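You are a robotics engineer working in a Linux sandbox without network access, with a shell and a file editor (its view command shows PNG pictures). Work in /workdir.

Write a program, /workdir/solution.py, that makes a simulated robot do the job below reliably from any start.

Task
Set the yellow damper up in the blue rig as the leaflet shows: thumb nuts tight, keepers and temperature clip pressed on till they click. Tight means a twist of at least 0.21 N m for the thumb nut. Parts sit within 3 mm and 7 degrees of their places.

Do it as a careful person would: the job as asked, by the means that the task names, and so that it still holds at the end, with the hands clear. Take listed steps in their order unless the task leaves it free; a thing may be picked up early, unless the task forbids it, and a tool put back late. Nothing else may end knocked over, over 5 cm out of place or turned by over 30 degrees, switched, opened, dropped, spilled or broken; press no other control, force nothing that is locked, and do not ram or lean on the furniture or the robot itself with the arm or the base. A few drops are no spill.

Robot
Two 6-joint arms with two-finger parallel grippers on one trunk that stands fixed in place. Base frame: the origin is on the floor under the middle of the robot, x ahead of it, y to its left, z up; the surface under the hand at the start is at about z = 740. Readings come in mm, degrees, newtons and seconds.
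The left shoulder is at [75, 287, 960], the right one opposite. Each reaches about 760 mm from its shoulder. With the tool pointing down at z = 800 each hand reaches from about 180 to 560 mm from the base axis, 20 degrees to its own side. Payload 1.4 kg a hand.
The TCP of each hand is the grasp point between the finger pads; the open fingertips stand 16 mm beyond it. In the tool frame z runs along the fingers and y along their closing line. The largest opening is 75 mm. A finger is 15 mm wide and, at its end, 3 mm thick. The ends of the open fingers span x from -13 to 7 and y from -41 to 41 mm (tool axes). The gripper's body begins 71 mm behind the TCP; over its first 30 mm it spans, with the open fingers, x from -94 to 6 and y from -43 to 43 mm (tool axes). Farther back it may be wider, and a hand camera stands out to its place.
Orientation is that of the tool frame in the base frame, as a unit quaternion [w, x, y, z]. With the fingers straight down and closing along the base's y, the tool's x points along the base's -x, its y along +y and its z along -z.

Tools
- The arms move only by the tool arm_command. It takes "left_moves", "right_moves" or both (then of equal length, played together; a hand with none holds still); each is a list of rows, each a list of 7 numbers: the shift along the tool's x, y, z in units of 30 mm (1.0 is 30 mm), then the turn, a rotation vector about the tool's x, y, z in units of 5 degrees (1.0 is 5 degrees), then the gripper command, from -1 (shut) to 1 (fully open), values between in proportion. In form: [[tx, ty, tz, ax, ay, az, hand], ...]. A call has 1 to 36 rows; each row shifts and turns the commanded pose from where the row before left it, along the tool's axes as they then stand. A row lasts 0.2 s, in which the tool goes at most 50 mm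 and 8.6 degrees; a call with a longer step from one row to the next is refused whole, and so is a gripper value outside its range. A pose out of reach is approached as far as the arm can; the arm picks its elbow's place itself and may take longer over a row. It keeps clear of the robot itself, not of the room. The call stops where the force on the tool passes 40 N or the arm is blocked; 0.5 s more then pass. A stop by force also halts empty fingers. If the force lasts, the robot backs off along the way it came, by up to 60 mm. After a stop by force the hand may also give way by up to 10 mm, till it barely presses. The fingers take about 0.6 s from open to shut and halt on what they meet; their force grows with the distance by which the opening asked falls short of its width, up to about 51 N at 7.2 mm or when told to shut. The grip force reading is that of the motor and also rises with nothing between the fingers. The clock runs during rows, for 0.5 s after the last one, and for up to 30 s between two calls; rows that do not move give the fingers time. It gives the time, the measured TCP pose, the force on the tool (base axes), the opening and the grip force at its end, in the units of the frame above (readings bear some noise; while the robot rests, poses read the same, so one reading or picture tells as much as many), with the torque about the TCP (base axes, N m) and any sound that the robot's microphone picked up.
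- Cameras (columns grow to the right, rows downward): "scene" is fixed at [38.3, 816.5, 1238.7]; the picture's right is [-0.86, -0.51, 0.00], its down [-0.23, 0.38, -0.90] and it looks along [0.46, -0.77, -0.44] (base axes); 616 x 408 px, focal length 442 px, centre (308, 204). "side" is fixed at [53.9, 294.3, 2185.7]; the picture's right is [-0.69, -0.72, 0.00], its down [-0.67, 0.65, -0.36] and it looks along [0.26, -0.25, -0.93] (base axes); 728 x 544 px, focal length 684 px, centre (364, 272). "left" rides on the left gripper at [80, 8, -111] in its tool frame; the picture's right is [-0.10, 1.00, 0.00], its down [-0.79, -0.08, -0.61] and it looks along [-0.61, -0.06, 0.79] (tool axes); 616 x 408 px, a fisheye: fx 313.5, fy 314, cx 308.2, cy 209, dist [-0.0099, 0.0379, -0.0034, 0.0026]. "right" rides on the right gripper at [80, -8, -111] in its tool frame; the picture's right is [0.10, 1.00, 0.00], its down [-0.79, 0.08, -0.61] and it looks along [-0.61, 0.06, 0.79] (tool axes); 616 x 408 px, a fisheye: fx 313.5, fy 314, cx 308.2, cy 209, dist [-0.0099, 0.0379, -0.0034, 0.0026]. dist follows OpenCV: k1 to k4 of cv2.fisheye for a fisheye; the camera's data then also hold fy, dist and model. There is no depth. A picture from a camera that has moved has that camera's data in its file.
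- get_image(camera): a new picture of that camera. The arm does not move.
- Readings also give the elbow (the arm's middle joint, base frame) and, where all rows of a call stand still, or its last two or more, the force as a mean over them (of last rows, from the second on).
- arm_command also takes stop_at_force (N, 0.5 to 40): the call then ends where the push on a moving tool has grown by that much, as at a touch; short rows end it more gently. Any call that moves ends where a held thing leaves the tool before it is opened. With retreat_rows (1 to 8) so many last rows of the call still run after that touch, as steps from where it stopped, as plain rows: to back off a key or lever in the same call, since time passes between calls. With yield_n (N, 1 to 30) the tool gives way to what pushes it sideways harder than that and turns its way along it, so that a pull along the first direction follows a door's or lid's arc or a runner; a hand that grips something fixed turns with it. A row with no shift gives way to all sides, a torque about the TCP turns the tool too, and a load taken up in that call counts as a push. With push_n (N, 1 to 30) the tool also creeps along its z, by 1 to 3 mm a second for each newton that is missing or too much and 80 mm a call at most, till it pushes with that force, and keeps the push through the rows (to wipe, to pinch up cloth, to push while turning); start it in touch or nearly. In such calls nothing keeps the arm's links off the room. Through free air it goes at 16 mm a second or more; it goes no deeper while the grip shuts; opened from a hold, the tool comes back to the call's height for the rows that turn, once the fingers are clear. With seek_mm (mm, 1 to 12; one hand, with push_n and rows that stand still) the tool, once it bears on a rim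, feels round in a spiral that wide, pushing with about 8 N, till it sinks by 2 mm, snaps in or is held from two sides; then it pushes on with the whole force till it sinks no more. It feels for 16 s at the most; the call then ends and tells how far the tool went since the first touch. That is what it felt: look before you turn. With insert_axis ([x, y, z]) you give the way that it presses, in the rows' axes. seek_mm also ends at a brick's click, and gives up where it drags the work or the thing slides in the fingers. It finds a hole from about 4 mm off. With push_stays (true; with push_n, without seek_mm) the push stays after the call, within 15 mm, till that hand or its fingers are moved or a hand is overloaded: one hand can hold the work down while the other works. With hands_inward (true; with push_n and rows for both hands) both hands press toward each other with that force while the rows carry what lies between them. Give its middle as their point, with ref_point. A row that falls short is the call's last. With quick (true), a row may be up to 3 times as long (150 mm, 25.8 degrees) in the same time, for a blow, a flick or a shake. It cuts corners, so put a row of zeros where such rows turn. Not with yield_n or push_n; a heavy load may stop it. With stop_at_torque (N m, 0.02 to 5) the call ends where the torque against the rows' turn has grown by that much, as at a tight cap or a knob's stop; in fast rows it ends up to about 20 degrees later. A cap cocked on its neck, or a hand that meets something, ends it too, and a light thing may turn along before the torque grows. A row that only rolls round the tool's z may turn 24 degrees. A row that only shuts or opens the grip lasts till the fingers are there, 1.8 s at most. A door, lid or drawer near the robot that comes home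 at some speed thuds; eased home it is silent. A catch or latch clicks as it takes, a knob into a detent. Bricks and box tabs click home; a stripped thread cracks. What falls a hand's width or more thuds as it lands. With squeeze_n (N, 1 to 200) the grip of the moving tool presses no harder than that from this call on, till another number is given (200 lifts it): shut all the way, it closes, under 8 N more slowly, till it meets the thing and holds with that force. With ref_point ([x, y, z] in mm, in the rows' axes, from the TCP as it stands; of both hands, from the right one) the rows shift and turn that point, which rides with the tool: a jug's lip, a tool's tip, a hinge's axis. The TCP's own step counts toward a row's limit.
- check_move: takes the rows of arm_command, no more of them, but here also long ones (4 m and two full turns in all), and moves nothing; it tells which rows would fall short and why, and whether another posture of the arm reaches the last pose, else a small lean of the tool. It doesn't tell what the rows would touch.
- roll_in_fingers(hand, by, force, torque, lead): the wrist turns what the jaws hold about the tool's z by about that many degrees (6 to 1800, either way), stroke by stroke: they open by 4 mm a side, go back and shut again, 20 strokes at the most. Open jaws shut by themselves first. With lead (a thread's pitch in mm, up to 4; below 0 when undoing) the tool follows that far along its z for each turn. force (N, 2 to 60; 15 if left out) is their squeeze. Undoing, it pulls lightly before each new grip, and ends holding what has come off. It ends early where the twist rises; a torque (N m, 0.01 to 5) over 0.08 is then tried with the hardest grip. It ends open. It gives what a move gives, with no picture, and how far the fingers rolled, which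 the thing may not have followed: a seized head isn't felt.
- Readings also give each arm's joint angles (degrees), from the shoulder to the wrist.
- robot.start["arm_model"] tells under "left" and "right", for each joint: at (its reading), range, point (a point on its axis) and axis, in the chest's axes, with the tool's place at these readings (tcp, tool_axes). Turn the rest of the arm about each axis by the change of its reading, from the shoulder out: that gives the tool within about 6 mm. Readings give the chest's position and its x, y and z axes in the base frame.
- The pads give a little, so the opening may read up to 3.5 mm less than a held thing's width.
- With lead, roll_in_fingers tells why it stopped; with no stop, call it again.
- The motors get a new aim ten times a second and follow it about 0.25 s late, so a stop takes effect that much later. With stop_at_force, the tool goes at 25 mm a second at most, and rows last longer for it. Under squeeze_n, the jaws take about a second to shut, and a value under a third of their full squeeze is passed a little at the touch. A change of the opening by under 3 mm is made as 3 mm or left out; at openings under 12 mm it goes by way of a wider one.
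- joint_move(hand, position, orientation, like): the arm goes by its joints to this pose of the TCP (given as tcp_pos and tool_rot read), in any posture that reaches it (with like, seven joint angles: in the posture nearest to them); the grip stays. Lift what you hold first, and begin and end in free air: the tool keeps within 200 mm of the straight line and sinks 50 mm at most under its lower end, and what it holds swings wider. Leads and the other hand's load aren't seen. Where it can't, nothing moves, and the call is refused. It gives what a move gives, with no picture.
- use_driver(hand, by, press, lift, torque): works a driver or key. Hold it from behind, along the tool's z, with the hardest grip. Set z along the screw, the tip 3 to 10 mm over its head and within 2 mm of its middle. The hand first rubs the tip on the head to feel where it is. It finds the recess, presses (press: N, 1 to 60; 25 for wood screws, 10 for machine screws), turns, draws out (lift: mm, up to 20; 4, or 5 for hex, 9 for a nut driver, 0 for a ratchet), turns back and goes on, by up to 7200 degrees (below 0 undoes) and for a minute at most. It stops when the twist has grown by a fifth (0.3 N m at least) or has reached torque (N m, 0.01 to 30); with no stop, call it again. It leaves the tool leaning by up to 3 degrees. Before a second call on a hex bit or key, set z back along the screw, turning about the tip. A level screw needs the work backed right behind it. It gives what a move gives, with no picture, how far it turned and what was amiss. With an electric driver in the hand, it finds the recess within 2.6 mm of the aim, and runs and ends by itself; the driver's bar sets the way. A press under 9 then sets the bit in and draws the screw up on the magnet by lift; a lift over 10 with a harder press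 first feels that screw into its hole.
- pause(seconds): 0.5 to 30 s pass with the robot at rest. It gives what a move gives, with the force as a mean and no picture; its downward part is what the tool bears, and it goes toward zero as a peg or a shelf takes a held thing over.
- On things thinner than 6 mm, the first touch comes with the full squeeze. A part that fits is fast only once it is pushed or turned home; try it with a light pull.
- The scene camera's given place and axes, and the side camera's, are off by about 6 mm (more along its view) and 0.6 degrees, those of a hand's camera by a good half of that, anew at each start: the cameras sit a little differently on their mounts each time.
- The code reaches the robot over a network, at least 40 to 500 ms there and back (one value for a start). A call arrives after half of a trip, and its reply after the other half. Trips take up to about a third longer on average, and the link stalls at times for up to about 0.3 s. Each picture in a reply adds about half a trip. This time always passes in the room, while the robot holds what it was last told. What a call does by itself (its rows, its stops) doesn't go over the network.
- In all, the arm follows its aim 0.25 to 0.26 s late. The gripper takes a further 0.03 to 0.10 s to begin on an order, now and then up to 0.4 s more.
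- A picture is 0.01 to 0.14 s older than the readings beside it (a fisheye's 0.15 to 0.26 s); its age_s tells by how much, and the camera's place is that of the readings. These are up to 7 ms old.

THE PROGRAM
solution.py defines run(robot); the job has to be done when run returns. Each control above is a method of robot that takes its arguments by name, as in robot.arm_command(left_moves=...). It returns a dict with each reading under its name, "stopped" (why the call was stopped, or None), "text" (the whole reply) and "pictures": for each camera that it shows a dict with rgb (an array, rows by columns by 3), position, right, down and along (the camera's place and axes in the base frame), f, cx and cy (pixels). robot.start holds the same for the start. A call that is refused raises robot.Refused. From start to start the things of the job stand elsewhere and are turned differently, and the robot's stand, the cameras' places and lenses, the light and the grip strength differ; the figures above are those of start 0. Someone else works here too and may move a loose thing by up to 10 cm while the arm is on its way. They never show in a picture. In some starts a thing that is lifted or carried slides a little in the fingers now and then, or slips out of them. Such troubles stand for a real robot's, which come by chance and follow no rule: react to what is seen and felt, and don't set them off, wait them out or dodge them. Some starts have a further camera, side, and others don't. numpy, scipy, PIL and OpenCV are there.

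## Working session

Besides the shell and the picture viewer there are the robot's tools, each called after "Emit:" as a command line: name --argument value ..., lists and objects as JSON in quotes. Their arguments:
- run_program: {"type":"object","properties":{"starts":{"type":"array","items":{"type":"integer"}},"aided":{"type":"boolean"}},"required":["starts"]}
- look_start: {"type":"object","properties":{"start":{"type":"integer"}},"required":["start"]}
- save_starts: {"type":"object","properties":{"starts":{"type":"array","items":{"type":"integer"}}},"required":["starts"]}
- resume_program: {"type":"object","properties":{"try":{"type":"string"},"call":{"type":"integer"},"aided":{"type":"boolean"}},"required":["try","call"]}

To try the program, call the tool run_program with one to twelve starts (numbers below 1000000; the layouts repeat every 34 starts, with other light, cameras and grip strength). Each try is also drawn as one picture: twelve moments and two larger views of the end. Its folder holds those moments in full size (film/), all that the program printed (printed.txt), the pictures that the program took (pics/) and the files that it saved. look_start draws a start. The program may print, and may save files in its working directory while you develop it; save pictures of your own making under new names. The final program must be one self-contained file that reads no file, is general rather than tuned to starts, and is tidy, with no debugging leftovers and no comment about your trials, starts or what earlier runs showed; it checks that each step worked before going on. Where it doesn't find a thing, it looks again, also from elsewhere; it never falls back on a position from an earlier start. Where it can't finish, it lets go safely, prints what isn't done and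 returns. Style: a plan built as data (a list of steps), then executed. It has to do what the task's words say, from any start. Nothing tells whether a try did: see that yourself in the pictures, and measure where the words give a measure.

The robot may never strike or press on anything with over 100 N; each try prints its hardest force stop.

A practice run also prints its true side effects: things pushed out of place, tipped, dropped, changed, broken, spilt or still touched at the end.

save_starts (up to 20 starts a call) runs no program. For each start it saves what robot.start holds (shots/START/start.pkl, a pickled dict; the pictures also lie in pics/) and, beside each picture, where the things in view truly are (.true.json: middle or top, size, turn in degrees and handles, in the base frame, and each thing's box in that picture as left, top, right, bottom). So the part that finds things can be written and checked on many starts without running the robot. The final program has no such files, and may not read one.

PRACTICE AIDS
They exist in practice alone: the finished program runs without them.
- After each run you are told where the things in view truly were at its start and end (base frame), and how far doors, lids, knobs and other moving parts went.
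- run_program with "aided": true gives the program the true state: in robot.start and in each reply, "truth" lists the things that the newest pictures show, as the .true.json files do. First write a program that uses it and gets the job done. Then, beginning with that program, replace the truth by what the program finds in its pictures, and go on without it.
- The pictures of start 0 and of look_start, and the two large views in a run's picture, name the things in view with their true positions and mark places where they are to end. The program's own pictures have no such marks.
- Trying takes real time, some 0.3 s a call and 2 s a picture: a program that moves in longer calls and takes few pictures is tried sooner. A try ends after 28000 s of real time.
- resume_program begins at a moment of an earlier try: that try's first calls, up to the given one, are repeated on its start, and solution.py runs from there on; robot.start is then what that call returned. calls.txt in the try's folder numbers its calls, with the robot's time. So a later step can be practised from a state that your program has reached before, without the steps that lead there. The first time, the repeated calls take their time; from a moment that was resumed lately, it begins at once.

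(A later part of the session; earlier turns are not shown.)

```bash
cd /workdir && cat src/c_shape.py src/d_models.py src/d_parts.py
```

```text
# ---------------------------------------------------------------- shapes

class Shape:
    """Boxes and cylinders, with the edges of them that show in a picture."""

    def __init__(self, spacing=2.0):
        self.spacing = spacing
        self.boxes, self.cylinders, self.outlines = [], [], []
        self.points, self.tangents = np.zeros((0, 3)), np.zeros((0, 3))

    def _add(self, points, tangents):
        self.points = np.vstack([self.points, points])
        self.tangents = np.vstack([self.tangents, np.broadcast_to(tangents, points.shape)])
        return self

    def _along(self, length):
        count = max(2, int(length / self.spacing))
        return (np.arange(count) + 0.5) / count

    def line(self, start, end):
        start, span = np.array(start, float), np.subtract(end, start)
        return self._add(start + self._along(norm(span))[:, None] * span, span / norm(span))

    def path(self, corners):
        for start, end in zip(corners, corners[1:]):
            self.line(start, end)
        return self

    def rectangle(self, xs, ys, z):
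        return self.path([(xs[i], ys[j], z) for i, j in ((0, 0), (1, 0), (1, 1), (0, 1), (0, 0))])

    def circle(self, centre, radius, axis=2):
        angles = 2 * np.pi * self._along(max(2 * np.pi * radius, 12 * self.spacing))[:, None]
        u, v = np.eye(3)[(axis + 1) % 3], np.eye(3)[(axis + 2) % 3]
        return self._add(centre + radius * (u * np.cos(angles) + v * np.sin(angles)),
                         v * np.cos(angles) - u * np.sin(angles))

    def box(self, xs, ys, zs, edges="top sides"):
        self.boxes.append(np.array([xs, ys, zs], float).T)
        if "top" in edges:
            self.rectangle(xs, ys, zs[1])
        if "foot" in edges:
            self.rectangle(xs, ys, zs[0])
        if "sides" in edges:
            for x, y in itertools.product(xs, ys):
                self.line((x, y, zs[0]), (x, y, zs[1]))
        return self

    def cylinder(self, centre, radius, span, edges="top sides", axis=2):
        """centre: the two coordinates across the axis; span: the two ends along it."""
        foot, top = (np.insert(np.array(centre, float), axis, end) for end in span)
        self.cylinders.append((foot, radius, span[1] - span[0], axis))
        if "top" in edges:
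            self.circle(top, radius, axis)
        if "foot" in edges:
            self.circle(foot, radius, axis)
        if "sides" in edges:
            self.outlines.append((foot + self._along(span[1] - span[0])[:, None] * (top - foot),
                                  radius, np.eye(3)[axis]))
        return self

    @property
    def reach(self):
        """How far the shape goes from its origin."""
        return norm(self.points).max()

    def edges(self, eye):
        """Points and tangents of all edges, with the cylinders' outlines as seen from eye."""
        points, tangents = [self.points], [self.tangents]
        for spine, radius, axis in self.outlines:
            toward = eye - spine[0]
            toward = toward - (toward @ axis) * axis
            distance = norm(toward)
            if distance > 1.5 * radius:
                cosine = radius / distance
                across = np.cross(axis, toward) * np.sqrt(1 - cosine ** 2)
                for side in (1, -1):
                    points.append(spine + (toward * cosine + side * across) * cosine)
                    tangents.append(np.broadcast_to(axis, spine.shape))
        return np.vstack(points), np.vstack(tangents)

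    def hides(self, eye, points, grow=-0.25):
        """Which of the points lie behind the solids, grown by a margin, as seen from eye."""
        rays = points - eye
        rays = np.where(np.abs(rays) < 1e-9, 1e-9, rays)
        hidden = np.zeros(len(points), bool)
        for low, high in self.boxes:
            first, second = (low - grow - eye) / rays, (high + grow - eye) / rays
            enter, leave = np.minimum(first, second).max(1), np.maximum(first, second).min(1)
            hidden |= (enter < leave) & (enter < 1) & (leave > 0)
        for foot, radius, length, axis in self.cylinders:
            across = [(axis + 1) % 3, (axis + 2) % 3]
            start, step = (eye - foot)[across], rays[:, across]
            a, b = (step * step).sum(1), step @ start
            root = np.sqrt(np.maximum(b * b - a * (start @ start - (radius + grow) ** 2), 0))
            first = (foot[axis] - grow - eye[axis]) / rays[:, axis]
            second = (foot[axis] + length + grow - eye[axis]) / rays[:, axis]
            enter = np.maximum(np.minimum(first, second), (-b - root) / a)
            leave = np.minimum(np.maximum(first, second), (-b + root) / a)
            hidden |= (enter < leave) & (enter < 1) & (leave > 0)
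        return hidden

    def skin(self, spacing):
        """Points all over the solids' surfaces."""
        def steps(low, high):
            return np.linspace(low, high, int(np.ceil((high - low) / spacing)) + 1)

        faces = []
        for box, axis in itertools.product(self.boxes, range(3)):
            lines = [box[:, axis] if other == axis else steps(*box[:, other]) for other in range(3)]
            faces.append(np.stack(np.meshgrid(*lines), -1).reshape(-1, 3))
        for foot, radius, length, axis in self.cylinders:
            rims = [(radius, along) for along in steps(0, length)]
            rims += itertools.product(steps(0, radius)[:-1], (0, length))
            for size, along in rims:
                angles = steps(0, 2 * np.pi * size) / max(size, 1e-9)
                faces.append(foot + np.insert(size * np.c_[np.cos(angles), np.sin(angles)], axis, along, 1))
        return np.vstack(faces)

    def distance(self, points):
        """How far each point is from the solids (negative inside)."""
        nearest = np.full(points.shape[:-1], np.inf)
        gaps = [np.maximum(low - points, points - high) for low, high in self.boxes]
        for foot, radius, length, axis in self.cylinders:
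            offset = points - foot
            gaps.append(np.stack([norm(np.delete(offset, axis, -1)) - radius,
                                  np.abs(offset[..., axis] - length / 2) - length / 2], -1))
        for gap in gaps:
            nearest = np.minimum(nearest, norm(np.maximum(gap, 0)) + np.minimum(gap.max(-1), 0))
        return nearest


# ---------------------------------------------------------------- the rig and the hand

TABLE = 740.0
PLATE = np.array([[-88.0, 58.0], [-243.0, 247.4]])
FULL_OPENING = 75.0


def rig_shape():
    """The rig; x = 0 is the damper's axis and z = 0 the table."""
    rig = Shape(2.5).box(*PLATE, (2, 12), "top foot")
    rig.box(PLATE[0] + (2, -2), PLATE[1] + (2, -2), (0, 14), "")
    rig.box((-22.2, 22.2), (126.2, 230.4), (12, 18.4), "top")
    rig.box((-31.4, 31.4), (-150.2, -81.7), (12, 18.3), "top")
    rig.box((-75.3, -31), (-118.1, -97.7), (12, 18.3), "")
    rig.path([(-33, -118.1, 18.4), (-75.3, -118.1, 18.4), (-75.3, -97.7, 18.4), (-33, -97.7, 18.4)])
    rig.box((-28, 28), (-243, -163), (12, 61.5), "")
    rig.rectangle((-40.1, -27.6), (156.8, 217.3), 14.3).rectangle((-15.3, 15.3), (-233.1, -172.5), 62.4)
    rig.spacing = 1.2
    for x, y in itertools.product((-75.9, 46.3), (-230.9, 235.2)):
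        rig.circle((x, y, 16.6), 4.1)
    for dowel in ((0, 214), (0, 188), (17, -131), (-17, -131)):
        rig.cylinder(dowel, 3.9, (20, 41.6))
    for post in ((34, 27), (-34, 27)):
        rig.cylinder(post, 3.8, (18, 100.6), "top").cylinder(post, 8.1, (12, 18), "top")
    for stud in ((-66, 92), (-66, -108)):
        rig.cylinder(stud, 6.9, (12, 33), "top").cylinder(stud, 2.9, (33, 50.3))
    return rig


def finger_outlines():
    """The open fingers' outlines as their camera sees them, in the tool frame."""
    fingers = Shape(1.5)
    for side in (-1, 1):
        for outline in ([(-7.2, 0.5, 14), (-14.7, 0.5, 7), (-42.2, 0.5, -35)],
                        [(6, 3.7, 11), (7.6, 6.8, -13.5), (7.4, 20.2, -45)]):
            fingers.path([(x, side * (FULL_OPENING / 2 + y), z) for x, y, z in outline])
    fingers.spacing = 0.25
    for side in (-1, 1):
        fingers.line((4, side * 38.0, 18.7), (4, side * 40.0, 18.7))
    return fingers


def finger_pieces(opening):
    """Corners of the convex pieces of the fingers and of their rack, in the tool frame."""
    levels = [(17, -8, 6, 3.5), (-13.5, -28, 8, 7), (-62, -60, 10, 27)]  # z, back, front, thickness
    pieces = [np.array([(x, side * (opening / 2 + y), z) for z, back, front, thickness in pair
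                        for x in (back, front) for y in (0, thickness)])
              for pair in zip(levels, levels[1:]) for side in (-1, 1)]
    return pieces + [np.array(list(itertools.product((-60, 10), (y, y + 25), (-56, -100))), float)
                     for y in np.arange(-62.5, 60, 25)]


def finger_skin():
    """Points on the inner and outer faces of the finger on the +y side, as if the grip were shut."""
    inner, outer = [], []
    for z in (17, 12, 7, 1, -5, -11, -18, -25, -32, -40, -48, -56, -64):
        back, front, thickness = (np.interp(-z, (-17, 13.5, 62), ends) for ends in ((-8, -28, -60), (6, 8, 10), (3.3, 7, 27)))
        for x in np.linspace(back, front, int((front - back) / (5 if z > -15 else 8)) + 2):
            inner += [(x, 0, z)] * (z > -20)
            outer.append((x, thickness, z))
    return np.array(inner), np.array(outer)


RIG = rig_shape()
INNER_FACE, OUTER_FACE = finger_skin()
PEDESTAL = Shape().box((150, 165), (-700, 700), (TABLE, 865), "")  # the robot's, in the base frame
GRIPPER_BODY = Shape().box((-94, 10), (-45, 45), (-110, -71), "").box((-60, 10), (-62, 62), (-100, -60), "")
CAMERA_BODY = Shape().box((-13, 13), (-21, 21), (-24, 8), "")
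HOUSING = np.vstack([GRIPPER_BODY.skin(16), apply(frame((80, 0, -111), turn(Y, -38)), CAMERA_BODY.skin(14)),
                     np.linspace((10, 0, -125), (80, 0, -120), 6),
                     Shape().cylinder((-44, 0), 36, (-200, -110), "").skin(24)])


# ---------------------------------------------------------------- the parts (z = 0 at the bottom)

def ring(radius, bore, height, bevel, foot=0.6):
    shape = Shape(1.2).cylinder((0, 0), radius, (foot, height - 0.1), "foot sides")
    return shape.circle((0, 0, height), radius - bevel).circle((0, 0, height), bore)


def block(xs, ys, height, holes, pin_top):
    """A block with dowel holes and an upright pin at the origin."""
    shape = Shape(1.5).box(xs, ys, (0.2, height), "top foot sides")
    for hole in holes:
        shape.circle((*hole, height), 4.2)
    return shape.cylinder((0, 0), 4.9, (height, pin_top - 0.2), "sides").circle((0, 0, pin_top), 3.8)


def bush_shape():
    return ring(14.2, 5.1, 27.2, 0.35, 20).cylinder((0, 0), 10.35, (2, 20), "foot sides")


def keeper_shape():
    return Shape(1.0).cylinder((0, 0), 7.8, (0.5, 13), "foot sides").cylinder((0, 0), 5.9, (13, 14.7), "top")


def damper_shape():
    shape = Shape(1.5)
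    for y in (-125, 125):
        shape.cylinder((0, y), 16.8, (8.6, 27.2), "top foot sides").circle((0, y, 28), 11.8)
    shape.spacing = 2.5
    shape.cylinder((0, 18), 18, (-16.7, 104.9), "top foot sides", 1).cylinder((0, 18), 5.3, (-108, -16.7), "sides", 1)
    return shape.circle((0, 54.6, 18), 18, 1).circle((0, 75.7, 18), 18, 1)


def sensor_shape():
    shape = Shape(1.2)
    for y in (-100, 100):
        shape.cylinder((0, y), 7.3, (5, 11.3), "top").circle((0, y, 11.3), 3.9)
    shape.spacing = 2.0
    shape.box((-8, 8), (-23, 85), (1.7, 14.2), "top foot sides").rectangle((-4.7, 4.7), (-0.2, 60.2), 15.9)
    return shape.cylinder((0, 8), 2.5, (-93, -23), "", 1)


def clip_shape():
    shape = Shape(1.5).box((-22.7, 22.7), (-9.4, 9.4), (25.9, 30), "top foot sides")
    for xs in ((-22.7, -19), (19, 22.7)):
        shape.box(xs, (-9.4, 9.4), (0, 25.9), "foot sides")
    return shape.box((-11.9, 11.9), (-8.3, 8.3), (30, 47.4), "top sides")


def stand_shape():
    shape = Shape(2.0).box((-25, 25), (-55, 55), (0.5, 6), "top")
    for y in (-30, 30):
        shape.cylinder((0, y), 8, (6, 19), "").cylinder((0, y), 3.5, (19, 26), "")
    return shape


def leaflet_shape():
    """The leaflet, which leans back from its foot at x = 0."""
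    shape, lean = Shape(4.0), 0.554
    for z in range(0, 280, 20):
        shape.box((lean * z, lean * z + 40), (-210, 210), (z, z + 20), "")
    return shape.path([(100 * lean, -210, 100), (0, -210, 2), (0, 210, 2), (100 * lean, 210, 100)])


def holds(points, axes, width, cost=0.0):
    """Ways to pinch a part: where the fingers' ends meet it, and along which axis. Later points cost more."""
    return [(np.array(point, float), axis, width, cost + 0.25 * rank) for rank, point in enumerate(points) for axis in axes]


def up(x, y, heights):
    return [(x, y, z) for z in heights]


ACROSS, LENGTHWISE = (X, -X), (Y, -Y)
ALL_ROUND = [turn(Z, yaw) @ X for yaw in range(0, 360, 15)]
UPRIGHT = frame()
ROUND = 24


@dataclass(eq=False)
class Kind:
    name: str
    shape: Shape
    colours: tuple             # its colours, as the pictures are sorted into them
    level: float               # the height at which its outline is sought
    symmetry: int = 1          # how many times it repeats in a turn about its z
    holds: list = field(default_factory=list)
    rests: tuple = (UPRIGHT,)  # the poses in which it can lie on the table
    lookalikes: tuple = (0,)   # the turns after which its outline is about the same


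LEAFLET = Kind("leaflet", leaflet_shape(), ("grey", "teal", "blue"), 2)
STAND = Kind("washer stand", stand_shape(), ("grey",), 2, 2)
LOAD_CELL = Kind("load cell", block((-18, 18), (-18, 80), 20, [(0, 41), (0, 67)], 71), ("grey", "purple"), 18, 1,
                 holds([(0, y, 14) for y in (32, 42, 22)], ACROSS, 36) + holds(up(0, 0, (36, 46)), ALL_ROUND, 9.6, 2),
                 lookalikes=(0, 180))
CROSSHEAD = Kind("crosshead", block((-28, 28), (-42, 17), 20, [(-17, -28), (17, -28)], 71), ("red",), 9, 1,
                 holds([(0, y, 14) for y in (-12, -4)], ACROSS, 56) + holds([(0, -12.5, 14)], LENGTHWISE, 59)
                 + holds(up(0, 0, (36, 46)), ALL_ROUND, 9.6, 1), lookalikes=(0, 90, 180, 270))
SPACER = Kind("spacer", ring(14.65, 5.1, 12, 0.6), ("teal",), 8, ROUND, holds(up(0, 0, (9.5, 11, 12.5, 14)), [X], 29))
DAMPER = Kind("damper", damper_shape(), ("yellow", "green", "grey"), 18, 1,
              [hold for roll in range(-24, 25, 8) for hold in holds(
                  [(0, y, 18) - deep * turn(Y, roll) @ Z for y in (25, 35, 45, 55) for deep in (3, -1)],
                  [turn(Y, roll) @ axis for axis in ACROSS], 36, abs(roll) / 8)])
BUSH = Kind("bush", bush_shape(), ("red",), 18, ROUND, holds(up(0, 0, (24, 26, 28, 30)), [X], 29))
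WASHER = Kind("washer", ring(15.7, 5.6, 3.1, 0), ("grey",), 2, ROUND, holds(up(0, 0, (3, 4.5, 6)), [X], 32))
NUT = Kind("thumb nut", ring(14.8, 5.5, 15.6, 0.4, 6).cylinder((0, 0), 10, (0, 6), ""), ("yellow",), 8, ROUND, holds(up(0, 0, (10, 11.5, 13, 14.5)), [X], 30))
SENSOR = Kind("sensor", sensor_shape(), ("purple", "grey"), 8, 1,
              holds([(0, y, z) for y in (20, 5, 35, 50) for z in (10, 13)], ACROSS, 16)
              + holds([(0, -34, z) for z in (10, 12.5)], ACROSS, 5, 8))
KEEPER = Kind("keeper", keeper_shape(), ("grey",), 8, ROUND, holds(up(0, 0, (9.5, 11, 12.5, 14)), [X], 16))
CLIP = Kind("temperature clip", clip_shape(), ("green",), 8, 2,
            holds([(0, y, z) for z in (41, 44) for y in (0, 3)], ACROSS, 24) + holds(up(0, 0, (38, 41)), [Y], 18),
            (frame((0, 25, 9.7), turn(X, 90)), UPRIGHT))
SADDLE = Kind("saddle", block((-46, 46), (-13, 13), 11.7, [(-34, 0), (34, 0)], 45), ("grey",), 8, 2,
              holds(up(0, 0, (9.5, 11, 12.5)), [Y], 26) + holds(up(0, 0, (25, 30)), ALL_ROUND[:12], 9.6, 1))
WEIGHT = Kind("weight", ring(24.8, 5.4, 13.2, 0), ("grey",), 8, ROUND, holds(up(0, 0, (9.5, 11, 12.5, 14)), [X], 50))


@dataclass(eq=False)
class Thing:
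    kind: Kind
    pose: np.ndarray

    @property
    def body(self):
        return self.kind.shape, self.pose

    def distance(self, points):
        return self.kind.shape.distance(apply(inverse(self.pose), points))

    def overlaps(self, other):
        return other.distance(apply(self.pose, self.kind.shape.points)).min() < -2 or self.apart(other.pose) < 12

    def apart(self, pose):
        """How far its middle is from where it would be at that pose."""
        middle = self.kind.shape.points.mean(0)
        return norm(apply(self.pose, middle) - apply(pose, middle))
```

```bash
cd /workdir && cat src/e_view.py src/g_calibrate.py src/h_find.py
```

```text
# ---------------------------------------------------------------- pictures and edge fitting

TONES = np.array([[0.25, 1, 0.5], [0.5, -1, 0.5], [0.25, 0, -1]], np.float32)  # light, red, yellow


def given_camera_pose(picture):
    axes = np.array([picture["right"], picture["down"], picture["along"]], float).T
    return frame(picture["position"], Rotation.from_matrix(axes).as_matrix())


def sample(image, pixels, how=cv2.INTER_LINEAR):
    return cv2.remap(image, pixels.astype(np.float32), None, how)


class View:
    """A picture of a hand camera; pose is the camera's (x right, y down, z along)."""

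    def __init__(self, picture, pose):
        self.pose = pose
        self.rgb = np.ascontiguousarray(picture["rgb"], np.uint8)
        self.focal = np.array([picture["f"], picture.get("fy", picture["f"])])
        self.centre = np.array([picture["cx"], picture["cy"]])
        self.lens = np.r_[np.asarray(picture["dist"], float)[::-1], 1.0]
        self.free = np.zeros(self.rgb.shape[:2], np.uint8)
        self.free[4:-4, 4:-4] = 1
        self.hand = self.links = self.labels = None

    def project(self, points):
        local = (points - self.pose[:3, 3]) @ self.pose[:3, :3]
        radius = np.maximum(norm(local[..., :2]), 1e-9)
        angle = np.arctan2(radius, local[..., 2])
        bent = angle * np.polyval(self.lens, np.minimum(angle, 1.5) ** 2)
        return self.centre + self.focal * local[..., :2] * (bent / radius)[..., None]

    def rays(self, pixels):
        """The pixels' directions in the camera's axes."""
        offset = (np.asarray(pixels, float) - self.centre) / self.focal
        bent = np.maximum(norm(offset), 1e-9)
        angle = bent
        for _ in range(8):
            angle = bent / np.polyval(self.lens, angle ** 2)
        return np.concatenate([offset * (np.sin(angle) / bent)[..., None], np.cos(angle)[..., None]], -1)

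    def blank_out(self, points, margin):
        """Marks what the points' hull covers as not showing the scene."""
        hull = cv2.convexHull(self.project(points).round().astype(np.int32))
        cv2.fillPoly(self.free, [hull], 0)
        cv2.polylines(self.free, [hull], True, 0, 2 * margin + 1)

    def sees(self, points):
        return sample(self.free, self.project(points)[None], cv2.INTER_NEAREST)[0] > 0

    def visible_edges(self, bodies, others=()):
        """Edge points and tangents of bodies = [(shape, pose)] that nothing hides."""
        eye = self.pose[:3, 3]
        found = [(shape.edges(apply(inverse(pose), eye)), pose) for shape, pose in bodies]
        points = np.vstack([apply(pose, edge[0]) for edge, pose in found])
        tangents = np.vstack([edge[1] @ pose[:3, :3].T for edge, pose in found])
        keep = self.sees(points)
        for group, grow in ((bodies, -0.25), (others, 1.5)):
            for shape, pose in group:
                back = inverse(pose)
                keep[keep] = ~shape.hides(apply(back, eye), apply(back, points[keep]), grow)
        return points[keep], tangents[keep]

    def edge_profiles(self, points, tangents, reach):
        """For each edge point: its normal's gradient by the point's place, and the contrast
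        at half-pixel steps along that normal."""
        pixels = self.project(points)
        slopes = np.stack([(self.project(points + 0.1 * axis) - pixels) / 0.1 for axis in np.eye(3)], -1)
        along = np.einsum("nij,nj->ni", slopes, tangents)
        along /= np.maximum(norm(along), 1e-9)[:, None]
        normals = along[:, ::-1] * (1, -1)
        steps = np.arange(-2 * reach - 4, 2 * reach + 5) / 2
        places = pixels[:, None] + steps[:, None] * normals[:, None]
        tones = sum(sample(self.rgb, places + side * along[:, None], cv2.INTER_CUBIC) @ TONES
                    for side in (-1.0, 0.0, 1.0)) / 3
        contrast = norm(tones[:, 3:] + tones[:, 2:-1] - tones[:, 1:-2] - tones[:, :-3]) / 2
        contrast = (contrast[:, 1:] + contrast[:, :-1]) / (2 * tones[..., 0].mean(1, keepdims=True) + 60)
        contrast *= sample(self.free, places[:, 2:-2], cv2.INTER_NEAREST)
        return np.einsum("ni,nij->nj", normals, slopes), contrast


def on_level(eye, rays, z):
    """Where rays from eye meet the level z."""
    return eye + rays * ((z - eye[..., 2]) / np.minimum(rays[..., 2], -1e-3))[..., None]


def nearest_edges(contrast, expected, width):
    """For each profile the offset (pixels) of the likeliest edge about expected, and its strength."""
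    left, middle, right = contrast[:, :-2], contrast[:, 1:-1], contrast[:, 2:]
    peaks = (middle > left) & (middle >= right) & (left > 0) & (right > 0)
    steps = (np.arange(middle.shape[1]) - middle.shape[1] // 2) / 2
    offsets = steps + (right - left) / np.maximum(2 * middle - left - right, 1e-6) / 4
    strength = peaks * middle ** 2 / (middle ** 2 + 0.12 ** 2)
    score = strength * np.sqrt(middle) * np.exp(-0.5 * ((steps - expected[:, None]) / width) ** 2)
    best = np.arange(len(score)), score.argmax(1)
    return np.where(peaks[best], offsets[best], 0), strength[best]


@dataclass
class Fit:
    step: np.ndarray         # how the bodies have to be nudged
    information: np.ndarray  # inverse covariance of that step, from the pictures alone
    support: float           # share of the visible edges that the pictures confirm
    count: int               # number of visible edge points


def fit_edges(views, bodies, about, spread, others=(), reaches=(8, 4, 2, 2)):
    """Moves bodies = [(shape, pose)] as one, about a point, until their edges lie on those in
    the views. spread: standard deviations (or the covariance) of the six-part step."""
    spread = np.asarray(spread, float)
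    prior = np.linalg.inv(spread if spread.ndim == 2 else np.diag(np.maximum(spread, 1e-3) ** 2))
    step, fit = np.zeros(6), Fit(np.zeros(6), np.zeros((6, 6)), 0.0, 0)
    for reach in reaches:
        moved = [(shape, nudged(pose, step, about)) for shape, pose in bodies]
        rows, contrasts = [], []
        for view in views:
            points, tangents = view.visible_edges(moved, others)
            if len(points):
                gradient, contrast = view.edge_profiles(points, tangents, reach)
                rows.append(np.c_[gradient, np.radians(np.cross(points - about - step[:3], gradient))])
                contrasts.append(contrast)
        if sum(map(len, rows)) < 8:
            return Fit(step, np.zeros((6, 6)), 0.0, 0)
        rows, contrast, change = np.vstack(rows), np.vstack(contrasts), np.zeros(6)
        for width in np.geomspace(reach, max(reach / 3, 0.8), 4):
            offsets, strength = nearest_edges(contrast, rows @ change, width)
            for _ in range(2):
                miss = offsets - rows @ change
                weights = strength / (1 + (miss / width) ** 2) ** 2
                information = (rows.T * weights) @ rows / max(width, 1.5) ** 2
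                pull = (rows.T * weights) @ offsets / max(width, 1.5) ** 2
                change = np.linalg.solve(information + prior, pull - prior @ step)
        step = difference(nudged(nudged(frame(about), step), change), frame(about))
        support = np.mean(strength / (1 + (offsets - rows @ change) ** 4))
        fit = Fit(step, information, float(support), len(rows))
    return fit


# ---------------------------------------------------------------- calibration on the rig

# Heading (outward from straight ahead), distance from the shoulder, height, yaw, pitch.
LOOKOUTS = [(30, 240, 940, -50, 15), (5, 240, 885, 10, -22), (-30, 410, 895, -20, -5),
            (-30, 430, 900, -80, -15), (-20, 590, 890, -20, 40), (20, 520, 900, -50, 25),
            (10, 500, 950, -10, 20), (25, 440, 960, 30, 10), (25, 430, 895, 60, -5),
            (10, 400, 890, 70, -25), (-35, 450, 920, 80, -5), (-40, 320, 890, 90, 40),
            (10, 290, 950, 50, 10)]
PARKING = (65, 280, 960, 0, 0)


def lookout(side, outward, distance, height, yaw, pitch):
    place = shoulder(side) * (1, 1, 0) + turn(Z, side * outward) @ X * distance + Z * height
    return frame(place, pointing(side * (outward + yaw), pitch))


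def calibrate_mount(hand, views):
    """Places the camera on the hand by where it shows the open fingers."""
    view = copy.copy(views[0])
    view.rgb = np.mean([other.rgb for other in views], 0).astype(np.uint8)
    view.pose, view.free = hand.mount, np.ones_like(view.free)
    fingers = finger_outlines()
    pixels = view.project(fingers.points)
    normals = (view.project(fingers.points + 0.1 * fingers.tangents) - pixels)[:, ::-1] * (1, -1)
    middles = view.project(np.sign(fingers.points) * (0, 39, 0) - 8 * Z)
    normals *= 2 * np.sign(dot(pixels - middles, normals)) / norm(normals)[:, None]
    shifts = np.mgrid[-30:31, -30:31].reshape(2, -1, 1).transpose(1, 2, 0)
    light = view.rgb.max(2).astype(np.float32)
    contrast = sample(light, pixels + normals + shifts) - sample(light, pixels - normals + shifts)
    best = shifts[np.tanh(contrast / 30).mean(1).argmax(), 0]
    view.pose = shifted(view.pose, -view.pose[:3, :2] @ (best * 140 / view.focal))
    fit = fit_edges([view], [(fingers, frame())], np.zeros(3), (4, 4, 4, 0, 0, 0), reaches=(8, 4, 2, 2))
    hand.mount = shifted(view.pose, -fit.step[:3])
    for other in views:
        other.pose = hand.pose_at(other.links) @ hand.mount
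        hand.hide_fingers(other)


def plate_outline(view):
    """The picture's blue and wood pixels, and rays to where the two meet."""
    tones = cv2.GaussianBlur(view.rgb, (0, 0), 1) @ TONES
    yellow = tones[..., 2] / (tones[..., 0] + 20)
    blue = cv2.morphologyEx((yellow < -0.35) * view.free, cv2.MORPH_OPEN, np.ones((5, 5)))
    wood = cv2.morphologyEx((yellow > 0.12) * view.free, cv2.MORPH_OPEN, np.ones((5, 5)))
    rim = (blue > cv2.erode(blue, None)) & (cv2.dilate(wood, np.ones((11, 11))) > 0)
    return blue, view.rays(np.argwhere(rim)[::5, ::-1])


def rough_rig_pose(views, blues):
    cell = 10.0
    grid = np.stack(np.meshgrid(np.arange(150, 900, cell), np.arange(-700, 700, cell), TABLE, indexing="ij"), -1)
    pixels = [view.project(grid[:, :, 0]) for view in views]
    seen = sum(sample(view.free, at).astype(float) for view, at in zip(views, pixels))
    share = sum(sample(blue, at).astype(float) for blue, at in zip(blues, pixels)) / (seen + 1)
    score = ndimage.uniform_filter(share, np.round(np.ptp(PLATE, axis=1) / cell).astype(int))
    x, y, _ = grid[np.unravel_index(score.argmax(), score.shape)][0]
    return flat(x - PLATE[0].mean(), y - PLATE[1].mean(), TABLE)


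def calibrate(hands, views):
    """Fits the arms' errors to views of the rig, and makes the rig's frame the world's.
    Returns how many views showed the rig clearly."""
    for hand in hands:
        calibrate_mount(hand, [view for view in views if view.hand is hand])
    blues, outlines = zip(*map(plate_outline, views))
    rough = rough_rig_pose(views, blues)
    mounts = [hand.mount for hand in hands]
    mean = np.array([[0, 0, 0, 0, 0, 0], [0, 0.04, 0.02, 0.5, 0.7, 0.6],
                     [0, 0, 0, 0, 0, 0], [0, 0, 0, 0, -0.8, 0]])
    spread = np.array([[2, 2, 2, 2, 2, 2], [0, 0.03, 0.06, 0.15, 0.25, 0],
                       [0.5, 0.3, 0.5, 0.4, 0.4, 0.4], [1.2, 1.2, 1.0, 0.15, 0.25, 0]])

    def adopt(unknowns):
        for hand, mount, scaled in zip(hands, mounts, unknowns[3:].reshape(-1, *mean.shape)):
            hand.offsets, hand.sag, mount_step, base_step = mean + spread * scaled
            hand.mount = nudged(mount, mount_step, np.zeros(3))
            zeroed = frame((460, 300 * hand.side, 850), pointing())  # where the readings are truest
            hand.base = frame(rotation=turn(base_step[3:], 1.0))
            error = hand.pose_at(backward(hand.side, zeroed))[:3, 3] - zeroed[:3, 3]
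            hand.base = shifted(hand.base, base_step[:3] - error)
            own = [view for view in views if view.hand is hand]
            for view, pose in zip(own, hand.pose_at(np.array([view.links for view in own]))):
                view.pose = pose @ hand.mount
        return rough @ flat(50 * unknowns[0], 50 * unknowns[1], 0, 5 * unknowns[2])

    def outline_misses(unknowns, scale):
        back = inverse(adopt(unknowns))
        points = apply(back, np.vstack([on_level(view.pose[:3, 3], rays @ view.pose[:3, :3].T, TABLE + 9)
                                        for view, rays in zip(views, outlines)]))[:, :2]
        miss = np.maximum(PLATE[:, 0] - points, points - PLATE[:, 1]).max(1) / scale
        return np.r_[0.5 * miss / np.sqrt(1 + miss ** 2), unknowns]

    def edge_misses(unknowns, sightings):
        rig = adopt(unknowns)
        misses = [weight @ difference(seen @ inverse(view.pose) @ rig @ pivot, found @ pivot)
                  for view, seen, found, pivot, weight in sightings]
        return np.concatenate([miss / (1 + miss @ miss / 25) ** 0.25 for miss in misses] + [unknowns])

    unknowns = np.zeros(3 + len(hands) * mean.size)
    for scale in (40, 12, 4):
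        unknowns = least_squares(outline_misses, unknowns, args=(scale,), max_nfev=12).x
    for reaches in ((6, 3, 2), (3, 2)):
        rig, sightings = adopt(unknowns), []
        for view in views:
            eye = view.pose[:3, 3]
            fit = fit_edges([view], [(RIG, rig)], eye, (4, 4, 4, 1, 1, 1), reaches=reaches)
            if fit.count > 60 and fit.support > 0.35:
                found = nudged(rig, fit.step, eye)
                floor = np.diag([0.4, 0.4, 0.4, 0.08, 0.08, 0.08]) ** 2
                covariance = np.linalg.inv(fit.information + 1e-4 * np.eye(6)) + floor
                sightings.append((view, view.pose, found, inverse(found) @ frame(eye),
                                  np.linalg.cholesky(np.linalg.inv(covariance)).T))
        unknowns = least_squares(edge_misses, unknowns, args=(sightings,), max_nfev=12).x
    note('calibrated', len(sightings), float(np.sum(edge_misses(unknowns, sightings) ** 2)), unknowns)
    back = inverse(adopt(unknowns))
    for hand in hands:
        hand.base = back @ hand.base
    for view in views:
        view.pose = back @ view.pose
    return len(sightings)


# ---------------------------------------------------------------- finding things on the table

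# Redness and yellowness of each colour, and their spreads, with the wood scaled to WOOD.
WOOD = np.array([200, 170, 135], np.float32)
COLOURS = {"wood": (0.18, 0.29, 0.07, 0.075), "grey": (-0.01, -0.07, 0.08, 0.10),
           "teal": (-0.40, -0.32, 0.13, 0.13), "red": (0.78, 0.52, 0.2, 0.2),
           "yellow": (0.18, 0.62, 0.10, 0.16), "purple": (0.17, -0.55, 0.12, 0.15),
           "green": (-0.55, 0.18, 0.22, 0.2), "blue": (-0.45, -0.95, 0.2, 0.22)}
TOP = np.array([[-285.0, 260.0], [-580.0, 580.0]])  # the part of the table where things can be
BEHIND_LEAFLET = Shape().box((0, 300), (-225, 225), (0, 30))
CELL = 2.0


def cells(area, z, cell=CELL):
    return np.stack(np.meshgrid(np.arange(*area[0], cell), np.arange(*area[1], cell), z, indexing="ij"), -1)[:, :, 0]


def wood_colour(views):
    points = cells(TOP - ((0, 120), (0, 0)), 0.0, 20).reshape(-1, 3)
    points = points[RIG.distance(points) > 20]
    near = [points[view.sees(points) & (norm(points - view.pose[:3, 3]) < 450)] for view in views]
    return np.median(np.vstack([sample(view.rgb, view.project(own)[None])[0]
                                for view, own in zip(views, near) if len(own)]), 0).astype(np.float32)


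def sort_colours(view):
    """For each pixel the index of its colour."""
    if view.labels is None:
        red, green, blue = cv2.split(cv2.GaussianBlur(view.rgb, (0, 0), 0.7) * (WOOD / view.hand.wood))
        light = (red + green + blue) / 3 + 4
        redness, yellowness = (red - green) / light, ((red + green) / 2 - blue) / light
        view.labels = np.argmin([((redness - r) / dr) ** 2 + ((yellowness - y) / dy) ** 2 + np.float32(2 * np.log(dr * dy))
                                 for r, y, dr, dy in COLOURS.values()], 0).astype(np.uint8)
    return view.labels


class ColourMap:
    """The share of each colour that the views show at the cells of one level over the table."""

    def __init__(self, views, area, z):
        self.points = cells(area, z)
        votes = np.zeros((len(COLOURS),) + self.points.shape[:2], np.float32)
        rows, columns = np.indices(votes.shape[1:])
        for view in views:
            pixels, toward = view.project(self.points), view.pose[:3, 3] - self.points
            weight = (300 ** 2 * toward[..., 2] / norm(toward) ** 3) ** 2 * sample(view.free, pixels, cv2.INTER_NEAREST)
            weight *= np.where(sample(view.rgb, pixels).max(-1) > 245, 0.1, 1)  # glare has no colour
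            votes[sample(sort_colours(view), pixels, cv2.INTER_NEAREST), rows, columns] += weight
        self.shares = dict(zip(COLOURS, votes / (votes.sum(0) + 1e-3)))
        self.open = np.ones(votes.shape[1:], np.float32)

    def blank(self, shape, pose, margin):
        """Rules out the cells on and about a body that is known."""
        near = norm(self.points[..., :2] - pose[:2, 3]) < shape.reach + margin
        local = apply(inverse(pose), self.points[near])
        gaps = np.min([shape.distance(local + (z - self.points[0, 0, 2]) * pose[2, :3]) for z in (2, 10, 18)], 0)
        self.open[near] *= gaps > margin

    def matches(self, kind, rest, count):
        """The likeliest poses of a kind, as (score, pose), the best first."""
        share = sum(self.shares[colour] for colour in kind.colours) * self.open
        corners = apply(rest, kind.shape.points)[:, :2]
        centred = shifted(rest, -np.r_[corners.min(0) + corners.max(0), 0] / 2)
        half = CELL * np.ceil(norm(np.ptp(corners, axis=0)) / 2 / CELL + 5)
        gaps = kind.shape.distance(apply(inverse(centred), cells([(-half, half + 1)] * 2, self.points[0, 0, 2])))
        core, halo = gaps < 0, (gaps > 2) & (gaps < 9)
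        template = (core / core.sum() - halo / halo.sum()).astype(np.float32)
        period = 360 / kind.symmetry if rest is UPRIGHT else 360
        yaws = np.linspace(0, period, int(period / min(15, 500 / half)), endpoint=False)
        scores = np.array([cv2.filter2D(share, -1, cv2.warpAffine(
            template, cv2.getRotationMatrix2D((half / CELL,) * 2, yaw, 1), template.shape),
            borderType=cv2.BORDER_CONSTANT) for yaw in yaws])
        found = []
        while len(found) < count and scores.max() > 0.25:
            index, row, column = np.unravel_index(scores.argmax(), scores.shape)
            found.append((scores.max(), flat(*self.points[row, column, :2], 0, yaws[index]) @ centred))
            alike = np.abs(wrap(yaws - yaws[index], period)) < 45
            scores[alike, max(row - 8, 0):row + 9, max(column - 8, 0):column + 9] = 0
        return found


def closest_views(views, thing, count=4):
    points = apply(thing.pose, thing.kind.shape.points[::4])
    merits = [view.sees(points).mean() / np.mean(norm(points - view.pose[:3, 3])) for view in views]
    return [views[index] for index in np.argsort(merits)[::-1][:count] if merits[index] > 0]


def settle(views, thing, others=(), reaches=(8, 4, 2, 2), spread=6.0):
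    """Fits a thing that lies on a level top to the views; returns the fit."""
    spin = 0 if thing.kind.symmetry == ROUND and tilt_of(thing.pose) % 180 < 1 else 60 * spread / thing.kind.shape.reach
    fit = fit_edges(views, [thing.body], thing.pose[:3, 3], (spread, spread, 0, 0, 0, spin), others, reaches)
    thing.pose = nudged(thing.pose, fit.step)
    return fit


def settle_any_way_round(views, thing, others):
    """Fits a thing in each of the turns in which its outline is about the same; returns the best support."""
    points = thing.kind.shape.points
    middle, best = apply(thing.pose, (points.min(0) + points.max(0)) / 2), (0.0, thing.pose)
    for yaw in thing.kind.lookalikes:
        turned = Thing(thing.kind, nudged(thing.pose, np.r_[0, 0, 0, 0, 0, yaw], middle))
        settle(views, turned, others, (12, 6))
        best = max(best, (settle(views, turned, others, spread=3).support, turned.pose), key=lambda pair: pair[0])
    support, thing.pose = best
    return support


def find_things(views, wanted, known, area=TOP):
    """Finds things of the wanted kinds (one entry for each thing) that lie on the table beside the known ones."""
    maps = {level: ColourMap(views, area, level) for level in {kind.level for kind in wanted}}
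    found, missing = [], list(wanted)

    def rule_out(shape, pose):
        for colour_map in maps.values():
            colour_map.blank(BEHIND_LEAFLET if shape is LEAFLET.shape else shape, pose, 0 if shape is RIG else 3)

    others = [(RIG, frame())] + [thing.body for thing in known]
    for body in others:
        rule_out(*body)
    for least_support in (0.45, 0.38, 0.3):
        for kind in list(dict.fromkeys(missing)):
            candidates = []
            for rest in kind.rests:
                for score, pose in maps[kind.level].matches(kind, rest, missing.count(kind) + 4):
                    thing = Thing(kind, pose)
                    support = settle_any_way_round(closest_views(views, thing), thing, others)
                    if support > least_support and score > 0.35:
                        candidates.append((support * np.sqrt(score), thing))
            for _, thing in sorted(candidates, key=lambda candidate: -candidate[0]):
                if kind in missing and not any(thing.overlaps(other) for other in found):
                    found.append(thing), missing.remove(kind), others.append(thing.body)
                    rule_out(*thing.body)
    return found
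```

```bash
cd /workdir && cat src/i_plan.py src/j_steps.py
```

```text
# ---------------------------------------------------------------- planning grasps and routes

FINGER_END = np.array([-1.0, 0.0, 9.5])  # the middle of the fingers' ends
GAP = 5.0                                # between an open finger and its part
FIELD = np.array([[-420, 420], [-760, 760]])
REGRASP_COST = 12.0


@functools.cache
def skin_of(shape, spacing):
    return shape.skin(spacing).astype(np.float32)


class Terrain:
    """How high things stand over each square millimetre of the table."""

    def __init__(self, bodies):
        self.heights = np.zeros(np.ptp(FIELD, axis=1), np.float32)
        for shape, pose in bodies:
            points = apply(pose, skin_of(shape, 2.5 if shape in (LEAFLET.shape, PEDESTAL) else 0.9))
            np.maximum.at(self.heights, self.index(points), points[:, 2])
        self.grown = {}

    def index(self, points):
        return tuple(np.clip(points[..., axis] - low + 0.5, 0, high - low - 1).astype(np.int32)
                     for axis, (low, high) in enumerate(FIELD))

    def within(self, radius):
        """The greatest height within a radius of each cell."""
        if radius not in self.grown:
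            span = np.arange(-int(radius), int(radius) + 1)
            disc = np.hypot(span, span[:, None]) <= radius if radius < 15 else np.ones((len(span),) * 2)
            self.grown[radius] = cv2.dilate(self.heights, disc.astype(np.uint8))
        return self.grown[radius]

    def headroom(self, points, radius):
        """How far sets of points (..., n, 3) are above everything within a radius."""
        return (points[..., 2] - self.within(radius)[self.index(points)]).min(-1)

    def free_spots(self, room, count):
        """Places spread over the near part of the table that have that much room about them."""
        spots = cells([(-240, 60), (-440, 441)], 0.0, 20).reshape(-1, 3)
        rooms = cv2.distanceTransform((self.heights < 1).astype(np.uint8), cv2.DIST_L2, 5)[self.index(spots)]
        merits, chosen = np.where(rooms > room, np.minimum(rooms, room + 30) - np.abs(spots[:, 1]) / 8, -np.inf), []
        while len(chosen) < count and np.isfinite(merits.max()):
            chosen.append(spots[merits.argmax()])
            merits[norm(spots - chosen[-1]) < 75] = -np.inf
        return chosen


def arm_room(hand, joints, terrain):
    """How far the wrist and forearm stay from everything on the table."""
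    elbow, cuff, wrist = np.moveaxis(apply(hand.base, skeleton(hand.side, joints + hand.offsets)[1][..., 2:5, :]), -2, 0)
    spine = np.stack([wrist, cuff, 0.7 * cuff + 0.3 * elbow, 0.4 * cuff + 0.6 * elbow], -2)
    return terrain.headroom(spine, 50) - 50


def finger_points(widths, gap=GAP):
    """Points (..., n, 3) that bound the fingers between shut on these widths and open."""
    half = np.asarray(widths)[..., None, None] / 2 * Y
    finger = np.concatenate([INNER_FACE + half, OUTER_FACE + half + gap * Y], -2)
    return np.concatenate([finger, finger * (1, -1, 1)], -2)


def carried(poses, points):
    return points @ np.swapaxes(poses[..., :3, :3], -1, -2) + poses[..., None, :3, 3]


@dataclass
class Grasps:
    poses: np.ndarray  # of the tool in the part's frame: (symmetric copies, grasps, 4, 4)
    widths: np.ndarray
    costs: np.ndarray


@functools.cache
def grasps_of(kind):
    poses, widths, costs = [], [], []
    for (point, axis, width, cost), swing in itertools.product(kind.holds, np.arange(0, 360, 7.5)):
        along = turn(axis, swing) @ np.cross(axis, np.cross(axis, Z))
        along /= norm(along)
        pose = frame(point, np.c_[np.cross(axis, along), axis, along]) @ frame(-FINGER_END)
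        if min(rest[2, :3] @ along for rest in kind.rests) < -0.35:
            hand = np.vstack([finger_points(width + 2 * GAP, 0), HOUSING])
            if kind.shape.distance(apply(pose, hand)).min() > 3:
                poses.append(pose), widths.append(width), costs.append(cost)
    copies = np.array([flat(0, 0, 0, yaw) for yaw in np.arange(0, 360, 360 / kind.symmetry)])
    return Grasps(copies[:, None] @ np.array(poses), np.array(widths), np.array(costs))


def grasp_costs(hand, grasps, pose, terrain, lift):
    """What each grasp costs on a part at a pose: infinite where the hand can't get there and lift it."""
    tools = pose @ grasps.poses
    costs = np.full(tools.shape[:2], np.inf)
    chosen = np.nonzero((tools[..., 2, 2] < -0.36) & (np.abs(tools[..., 2, 1]) < 0.45))
    tools = tools[chosen]
    joints = hand.joints_for(tools)
    room = np.minimum(slack(joints), slack(hand.joints_for(tools + (frame(lift * Z) - frame()))) + 2)
    room = np.minimum(room, trunk_gap(forward(hand.side, joints)) / 2 - 1)
    keep = room > 3
    keep[keep] = (terrain.headroom(carried(tools[keep], HOUSING), 11) > 3) & (arm_room(hand, joints[keep], terrain) > 5)
    tools, joints, room, chosen = tools[keep], joints[keep], room[keep], tuple(index[keep] for index in chosen)
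    fingers = carried(tools.astype(np.float32), finger_points(grasps.widths[chosen[1]]).astype(np.float32))
    pitch = np.degrees(np.arcsin(tools[:, 2, 0]))
    cost = 40 / (room - 1) + ((pitch + 12) / 25) ** 2 + (joints[:, 5] / 100) ** 2
    cost += 3 * (terrain.headroom(carried(tools, HOUSING), 18) < 8)
    for radius, penalty in ((0, np.inf), (1.5, 6), (3, 3), (5, 1.5), (8, 0.5)):
        cost += np.where(terrain.headroom(fingers, radius) > 1.2, 0, penalty)
    costs[chosen] = cost
    return costs


@dataclass
class Transfer:
    hand: Hand
    grasp: np.ndarray   # the tool's pose in the part's frame
    width: float
    target: np.ndarray  # the part's pose when it is let go
    final: bool
    cost: float


def plan_transfer(hands, thing, step, terrain, shunned=()):
    """The first move of the cheapest way to bring a thing to its goal, by way of the table if need be.
    shunned: (hand, tool pose) of grasps that have failed."""
    kind, grasps = thing.kind, grasps_of(thing.kind)

    def costs_at(pose, lift=15):
        return np.array([grasp_costs(hand, grasps, pose, terrain, lift) for hand in hands])

    start, targets = costs_at(thing.pose), [step.goal]
    for hand, tool in shunned:
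        alike = np.einsum("sgij,ij->sg", (thing.pose @ grasps.poses)[..., :3, :3], tool[:3, :3]) > 2.9
        start[hands.index(hand)] += 6 * alike
    ends = [costs_at(shifted(step.goal, step.drop * Z), step.entry - step.seat[2] - step.drop + 8)]
    onward = np.zeros(1)
    if (start.min(1) + ends[0].min(1) + grasps.costs).min() > REGRASP_COST + 6:
        skin = skin_of(kind.shape, 4.0)
        for spot in [thing.pose[:3, 3] * (1, 1, 0)] + terrain.free_spots(min(kind.shape.reach, 25) + 10, 8):
            for rest in kind.rests:
                period = 360 / kind.symmetry if rest is UPRIGHT else 360
                for yaw in np.arange(0, period, 15):
                    pose = flat(*spot, yaw) @ rest
                    points = apply(pose, skin)
                    if terrain.within(8)[terrain.index(points)].max() < 1 and points[:, 0].min() > TOP[0, 0] + 15:
                        targets.append(pose), ends.append(costs_at(pose))
        best = np.array([end.min(1) for end in ends])
        onward = np.r_[0, np.full(len(targets) - 1, np.inf)]
        for _ in range(3):
            by_grasp = (best + onward[:, None, None]).min(0) + grasps.costs
            onward[1:] = REGRASP_COST + (best[1:] + by_grasp).min((1, 2))
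    totals = np.array([end.min(1) for end in ends]) + onward[:, None, None] + start.min(1) + grasps.costs
    target, hand, grasp = np.unravel_index(totals.argmin(), totals.shape)
    if not np.isfinite(totals.min()):
        return None
    first, last = (grasps.poses[costs[hand, :, grasp].argmin(), grasp] for costs in (start, ends[target]))
    return Transfer(hands[hand], first, grasps.widths[grasp], targets[target] @ last @ inverse(first), target == 0, totals.min())


def route(hand, end, points, terrain):
    """Joint angles that take the hand from where it is to a pose, lifting points (tool frame) over everything."""
    blend = np.r_[np.zeros(4), np.linspace(0, 1, 25), np.ones(4)]
    start, goal = hand.joints_for(hand.pose), hand.joints_for(end)
    poses = hand.pose_at(start + blend[:, None] * (goal - start))
    ramps = np.clip(np.minimum(np.arange(len(blend)), np.arange(len(blend))[::-1]) / 4, 0, 1)
    for _ in range(3):
        poses[:, 0, 3] += ramps * np.maximum(14 - trunk_gap(forward(hand.side, hand.joints_for(poses))), 0)
    rooms = np.minimum(terrain.headroom(carried(poses, points), 22), arm_room(hand, hand.joints_for(poses), terrain))
    lifts = np.maximum(18 - rooms, 0)
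    poses[:, 2, 3] += ramps * np.max(lifts - 400 * np.abs(blend - blend[:, None]), 1)
    path = np.clip(hand.joints_for(poses), LOWEST + (3, 3, 10, 3, 3, 3), HIGHEST - 3)
    return paced(hand.side, [hand.joints, *path[1:-1], goal])


def viewpoints(hand, point, terrain, distance=170.0):
    """Tool poses from which the hand's camera has a point in the clear part of its picture."""
    sight = hand.mount[:3, :3] @ turn(X, 17) @ Z
    tools = np.array([frame(point, pointing(heading(hand.side, apply(inverse(hand.base), point)) + yaw, pitch))
                      for yaw in range(-105, 106, 15) for pitch in range(-30, 51, 10)])
    tools = tools @ frame(-hand.mount[:3, 3] - distance * sight)
    joints = hand.joints_for(tools)
    clear = terrain.headroom(carried(tools, np.vstack([finger_points(FULL_OPENING, 0), HOUSING])), 22) > 12
    clear &= arm_room(hand, joints, terrain) > 15
    eyes = (tools @ hand.mount)[:, :3, 3]
    lines = point + np.linspace(0.25, 1, 40)[:, None] * (eyes[:, None] - point)
    return tools[clear & (terrain.headroom(lines, 3) > 0) & (slack(joints) > 5) & (trunk_gap(forward(hand.side, joints)) > 12)]


# ---------------------------------------------------------------- the plan

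@dataclass(frozen=True, eq=False)
class Step:
    label: str
    kind: Kind
    seat: tuple        # where the part's origin ends on the rig
    entry: float       # the origin's height at which the part meets its pins
    bases: tuple = ()  # the parts that carry it, if the rig itself doesn't
    drop: float = 0.0  # how far over its seat it may be let go
    finish: str = "rest"

    @property
    def goal(self):
        return flat(*self.seat)


PINS = ((LOAD_CELL, (0, 147)), (CROSSHEAD, (0, -103)))
STUDS = (("left", (-66, 92)), ("right", (-66, -108)))
STEPS = [
    Step("load cell on its pad", LOAD_CELL, (0, 147, 20), 42),
    Step("crosshead on the carriage", CROSSHEAD, (0, -103, 20), 42),
    *(Step(f"spacer on the {base.name} pin", SPACER, (*pin, 40), 91, (base,), 2) for base, pin in PINS),
    Step("damper on both pins", DAMPER, (0, 22, 44), 83, (LOAD_CELL, CROSSHEAD)),
    *(Step(f"bush in the eye on the {base.name} pin", BUSH, (*pin, 52.3), 91, (base,), 6) for base, pin in PINS),
    *(Step(f"washer on the {base.name} pin", WASHER, (*pin, 79.3), 91, (base,), 3) for base, pin in PINS),
    *(Step(f"thumb nut tight on the {base.name} pin", NUT, (*pin, 82.3), 91, (base,), 0, "screw") for base, pin in PINS),
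    Step("sensor on its studs", SENSOR, (-66, -8, 28), 45.5),
    *(Step(f"keeper on the {name} stud", KEEPER, (*stud, 39), 50.5, (), 0, "click") for name, stud in STUDS),
    Step("temperature clip on the green band", CLIP, (0, 87, 54), 72, (DAMPER,), 0, "click"),
    Step("saddle on its posts", SADDLE, (0, 27, 80), 101.5),
    Step("first weight on the saddle", WEIGHT, (0, 27, 92), 125, (SADDLE,)),
    Step("second weight on the saddle", WEIGHT, (0, 27, 106), 125, (SADDLE,)),
]
TO_FIND = [LEAFLET, DAMPER, STAND, SENSOR, SADDLE, LOAD_CELL, CROSSHEAD, WEIGHT, WEIGHT, CLIP,
           NUT, NUT, SPACER, SPACER, BUSH, BUSH, KEEPER, KEEPER]
```

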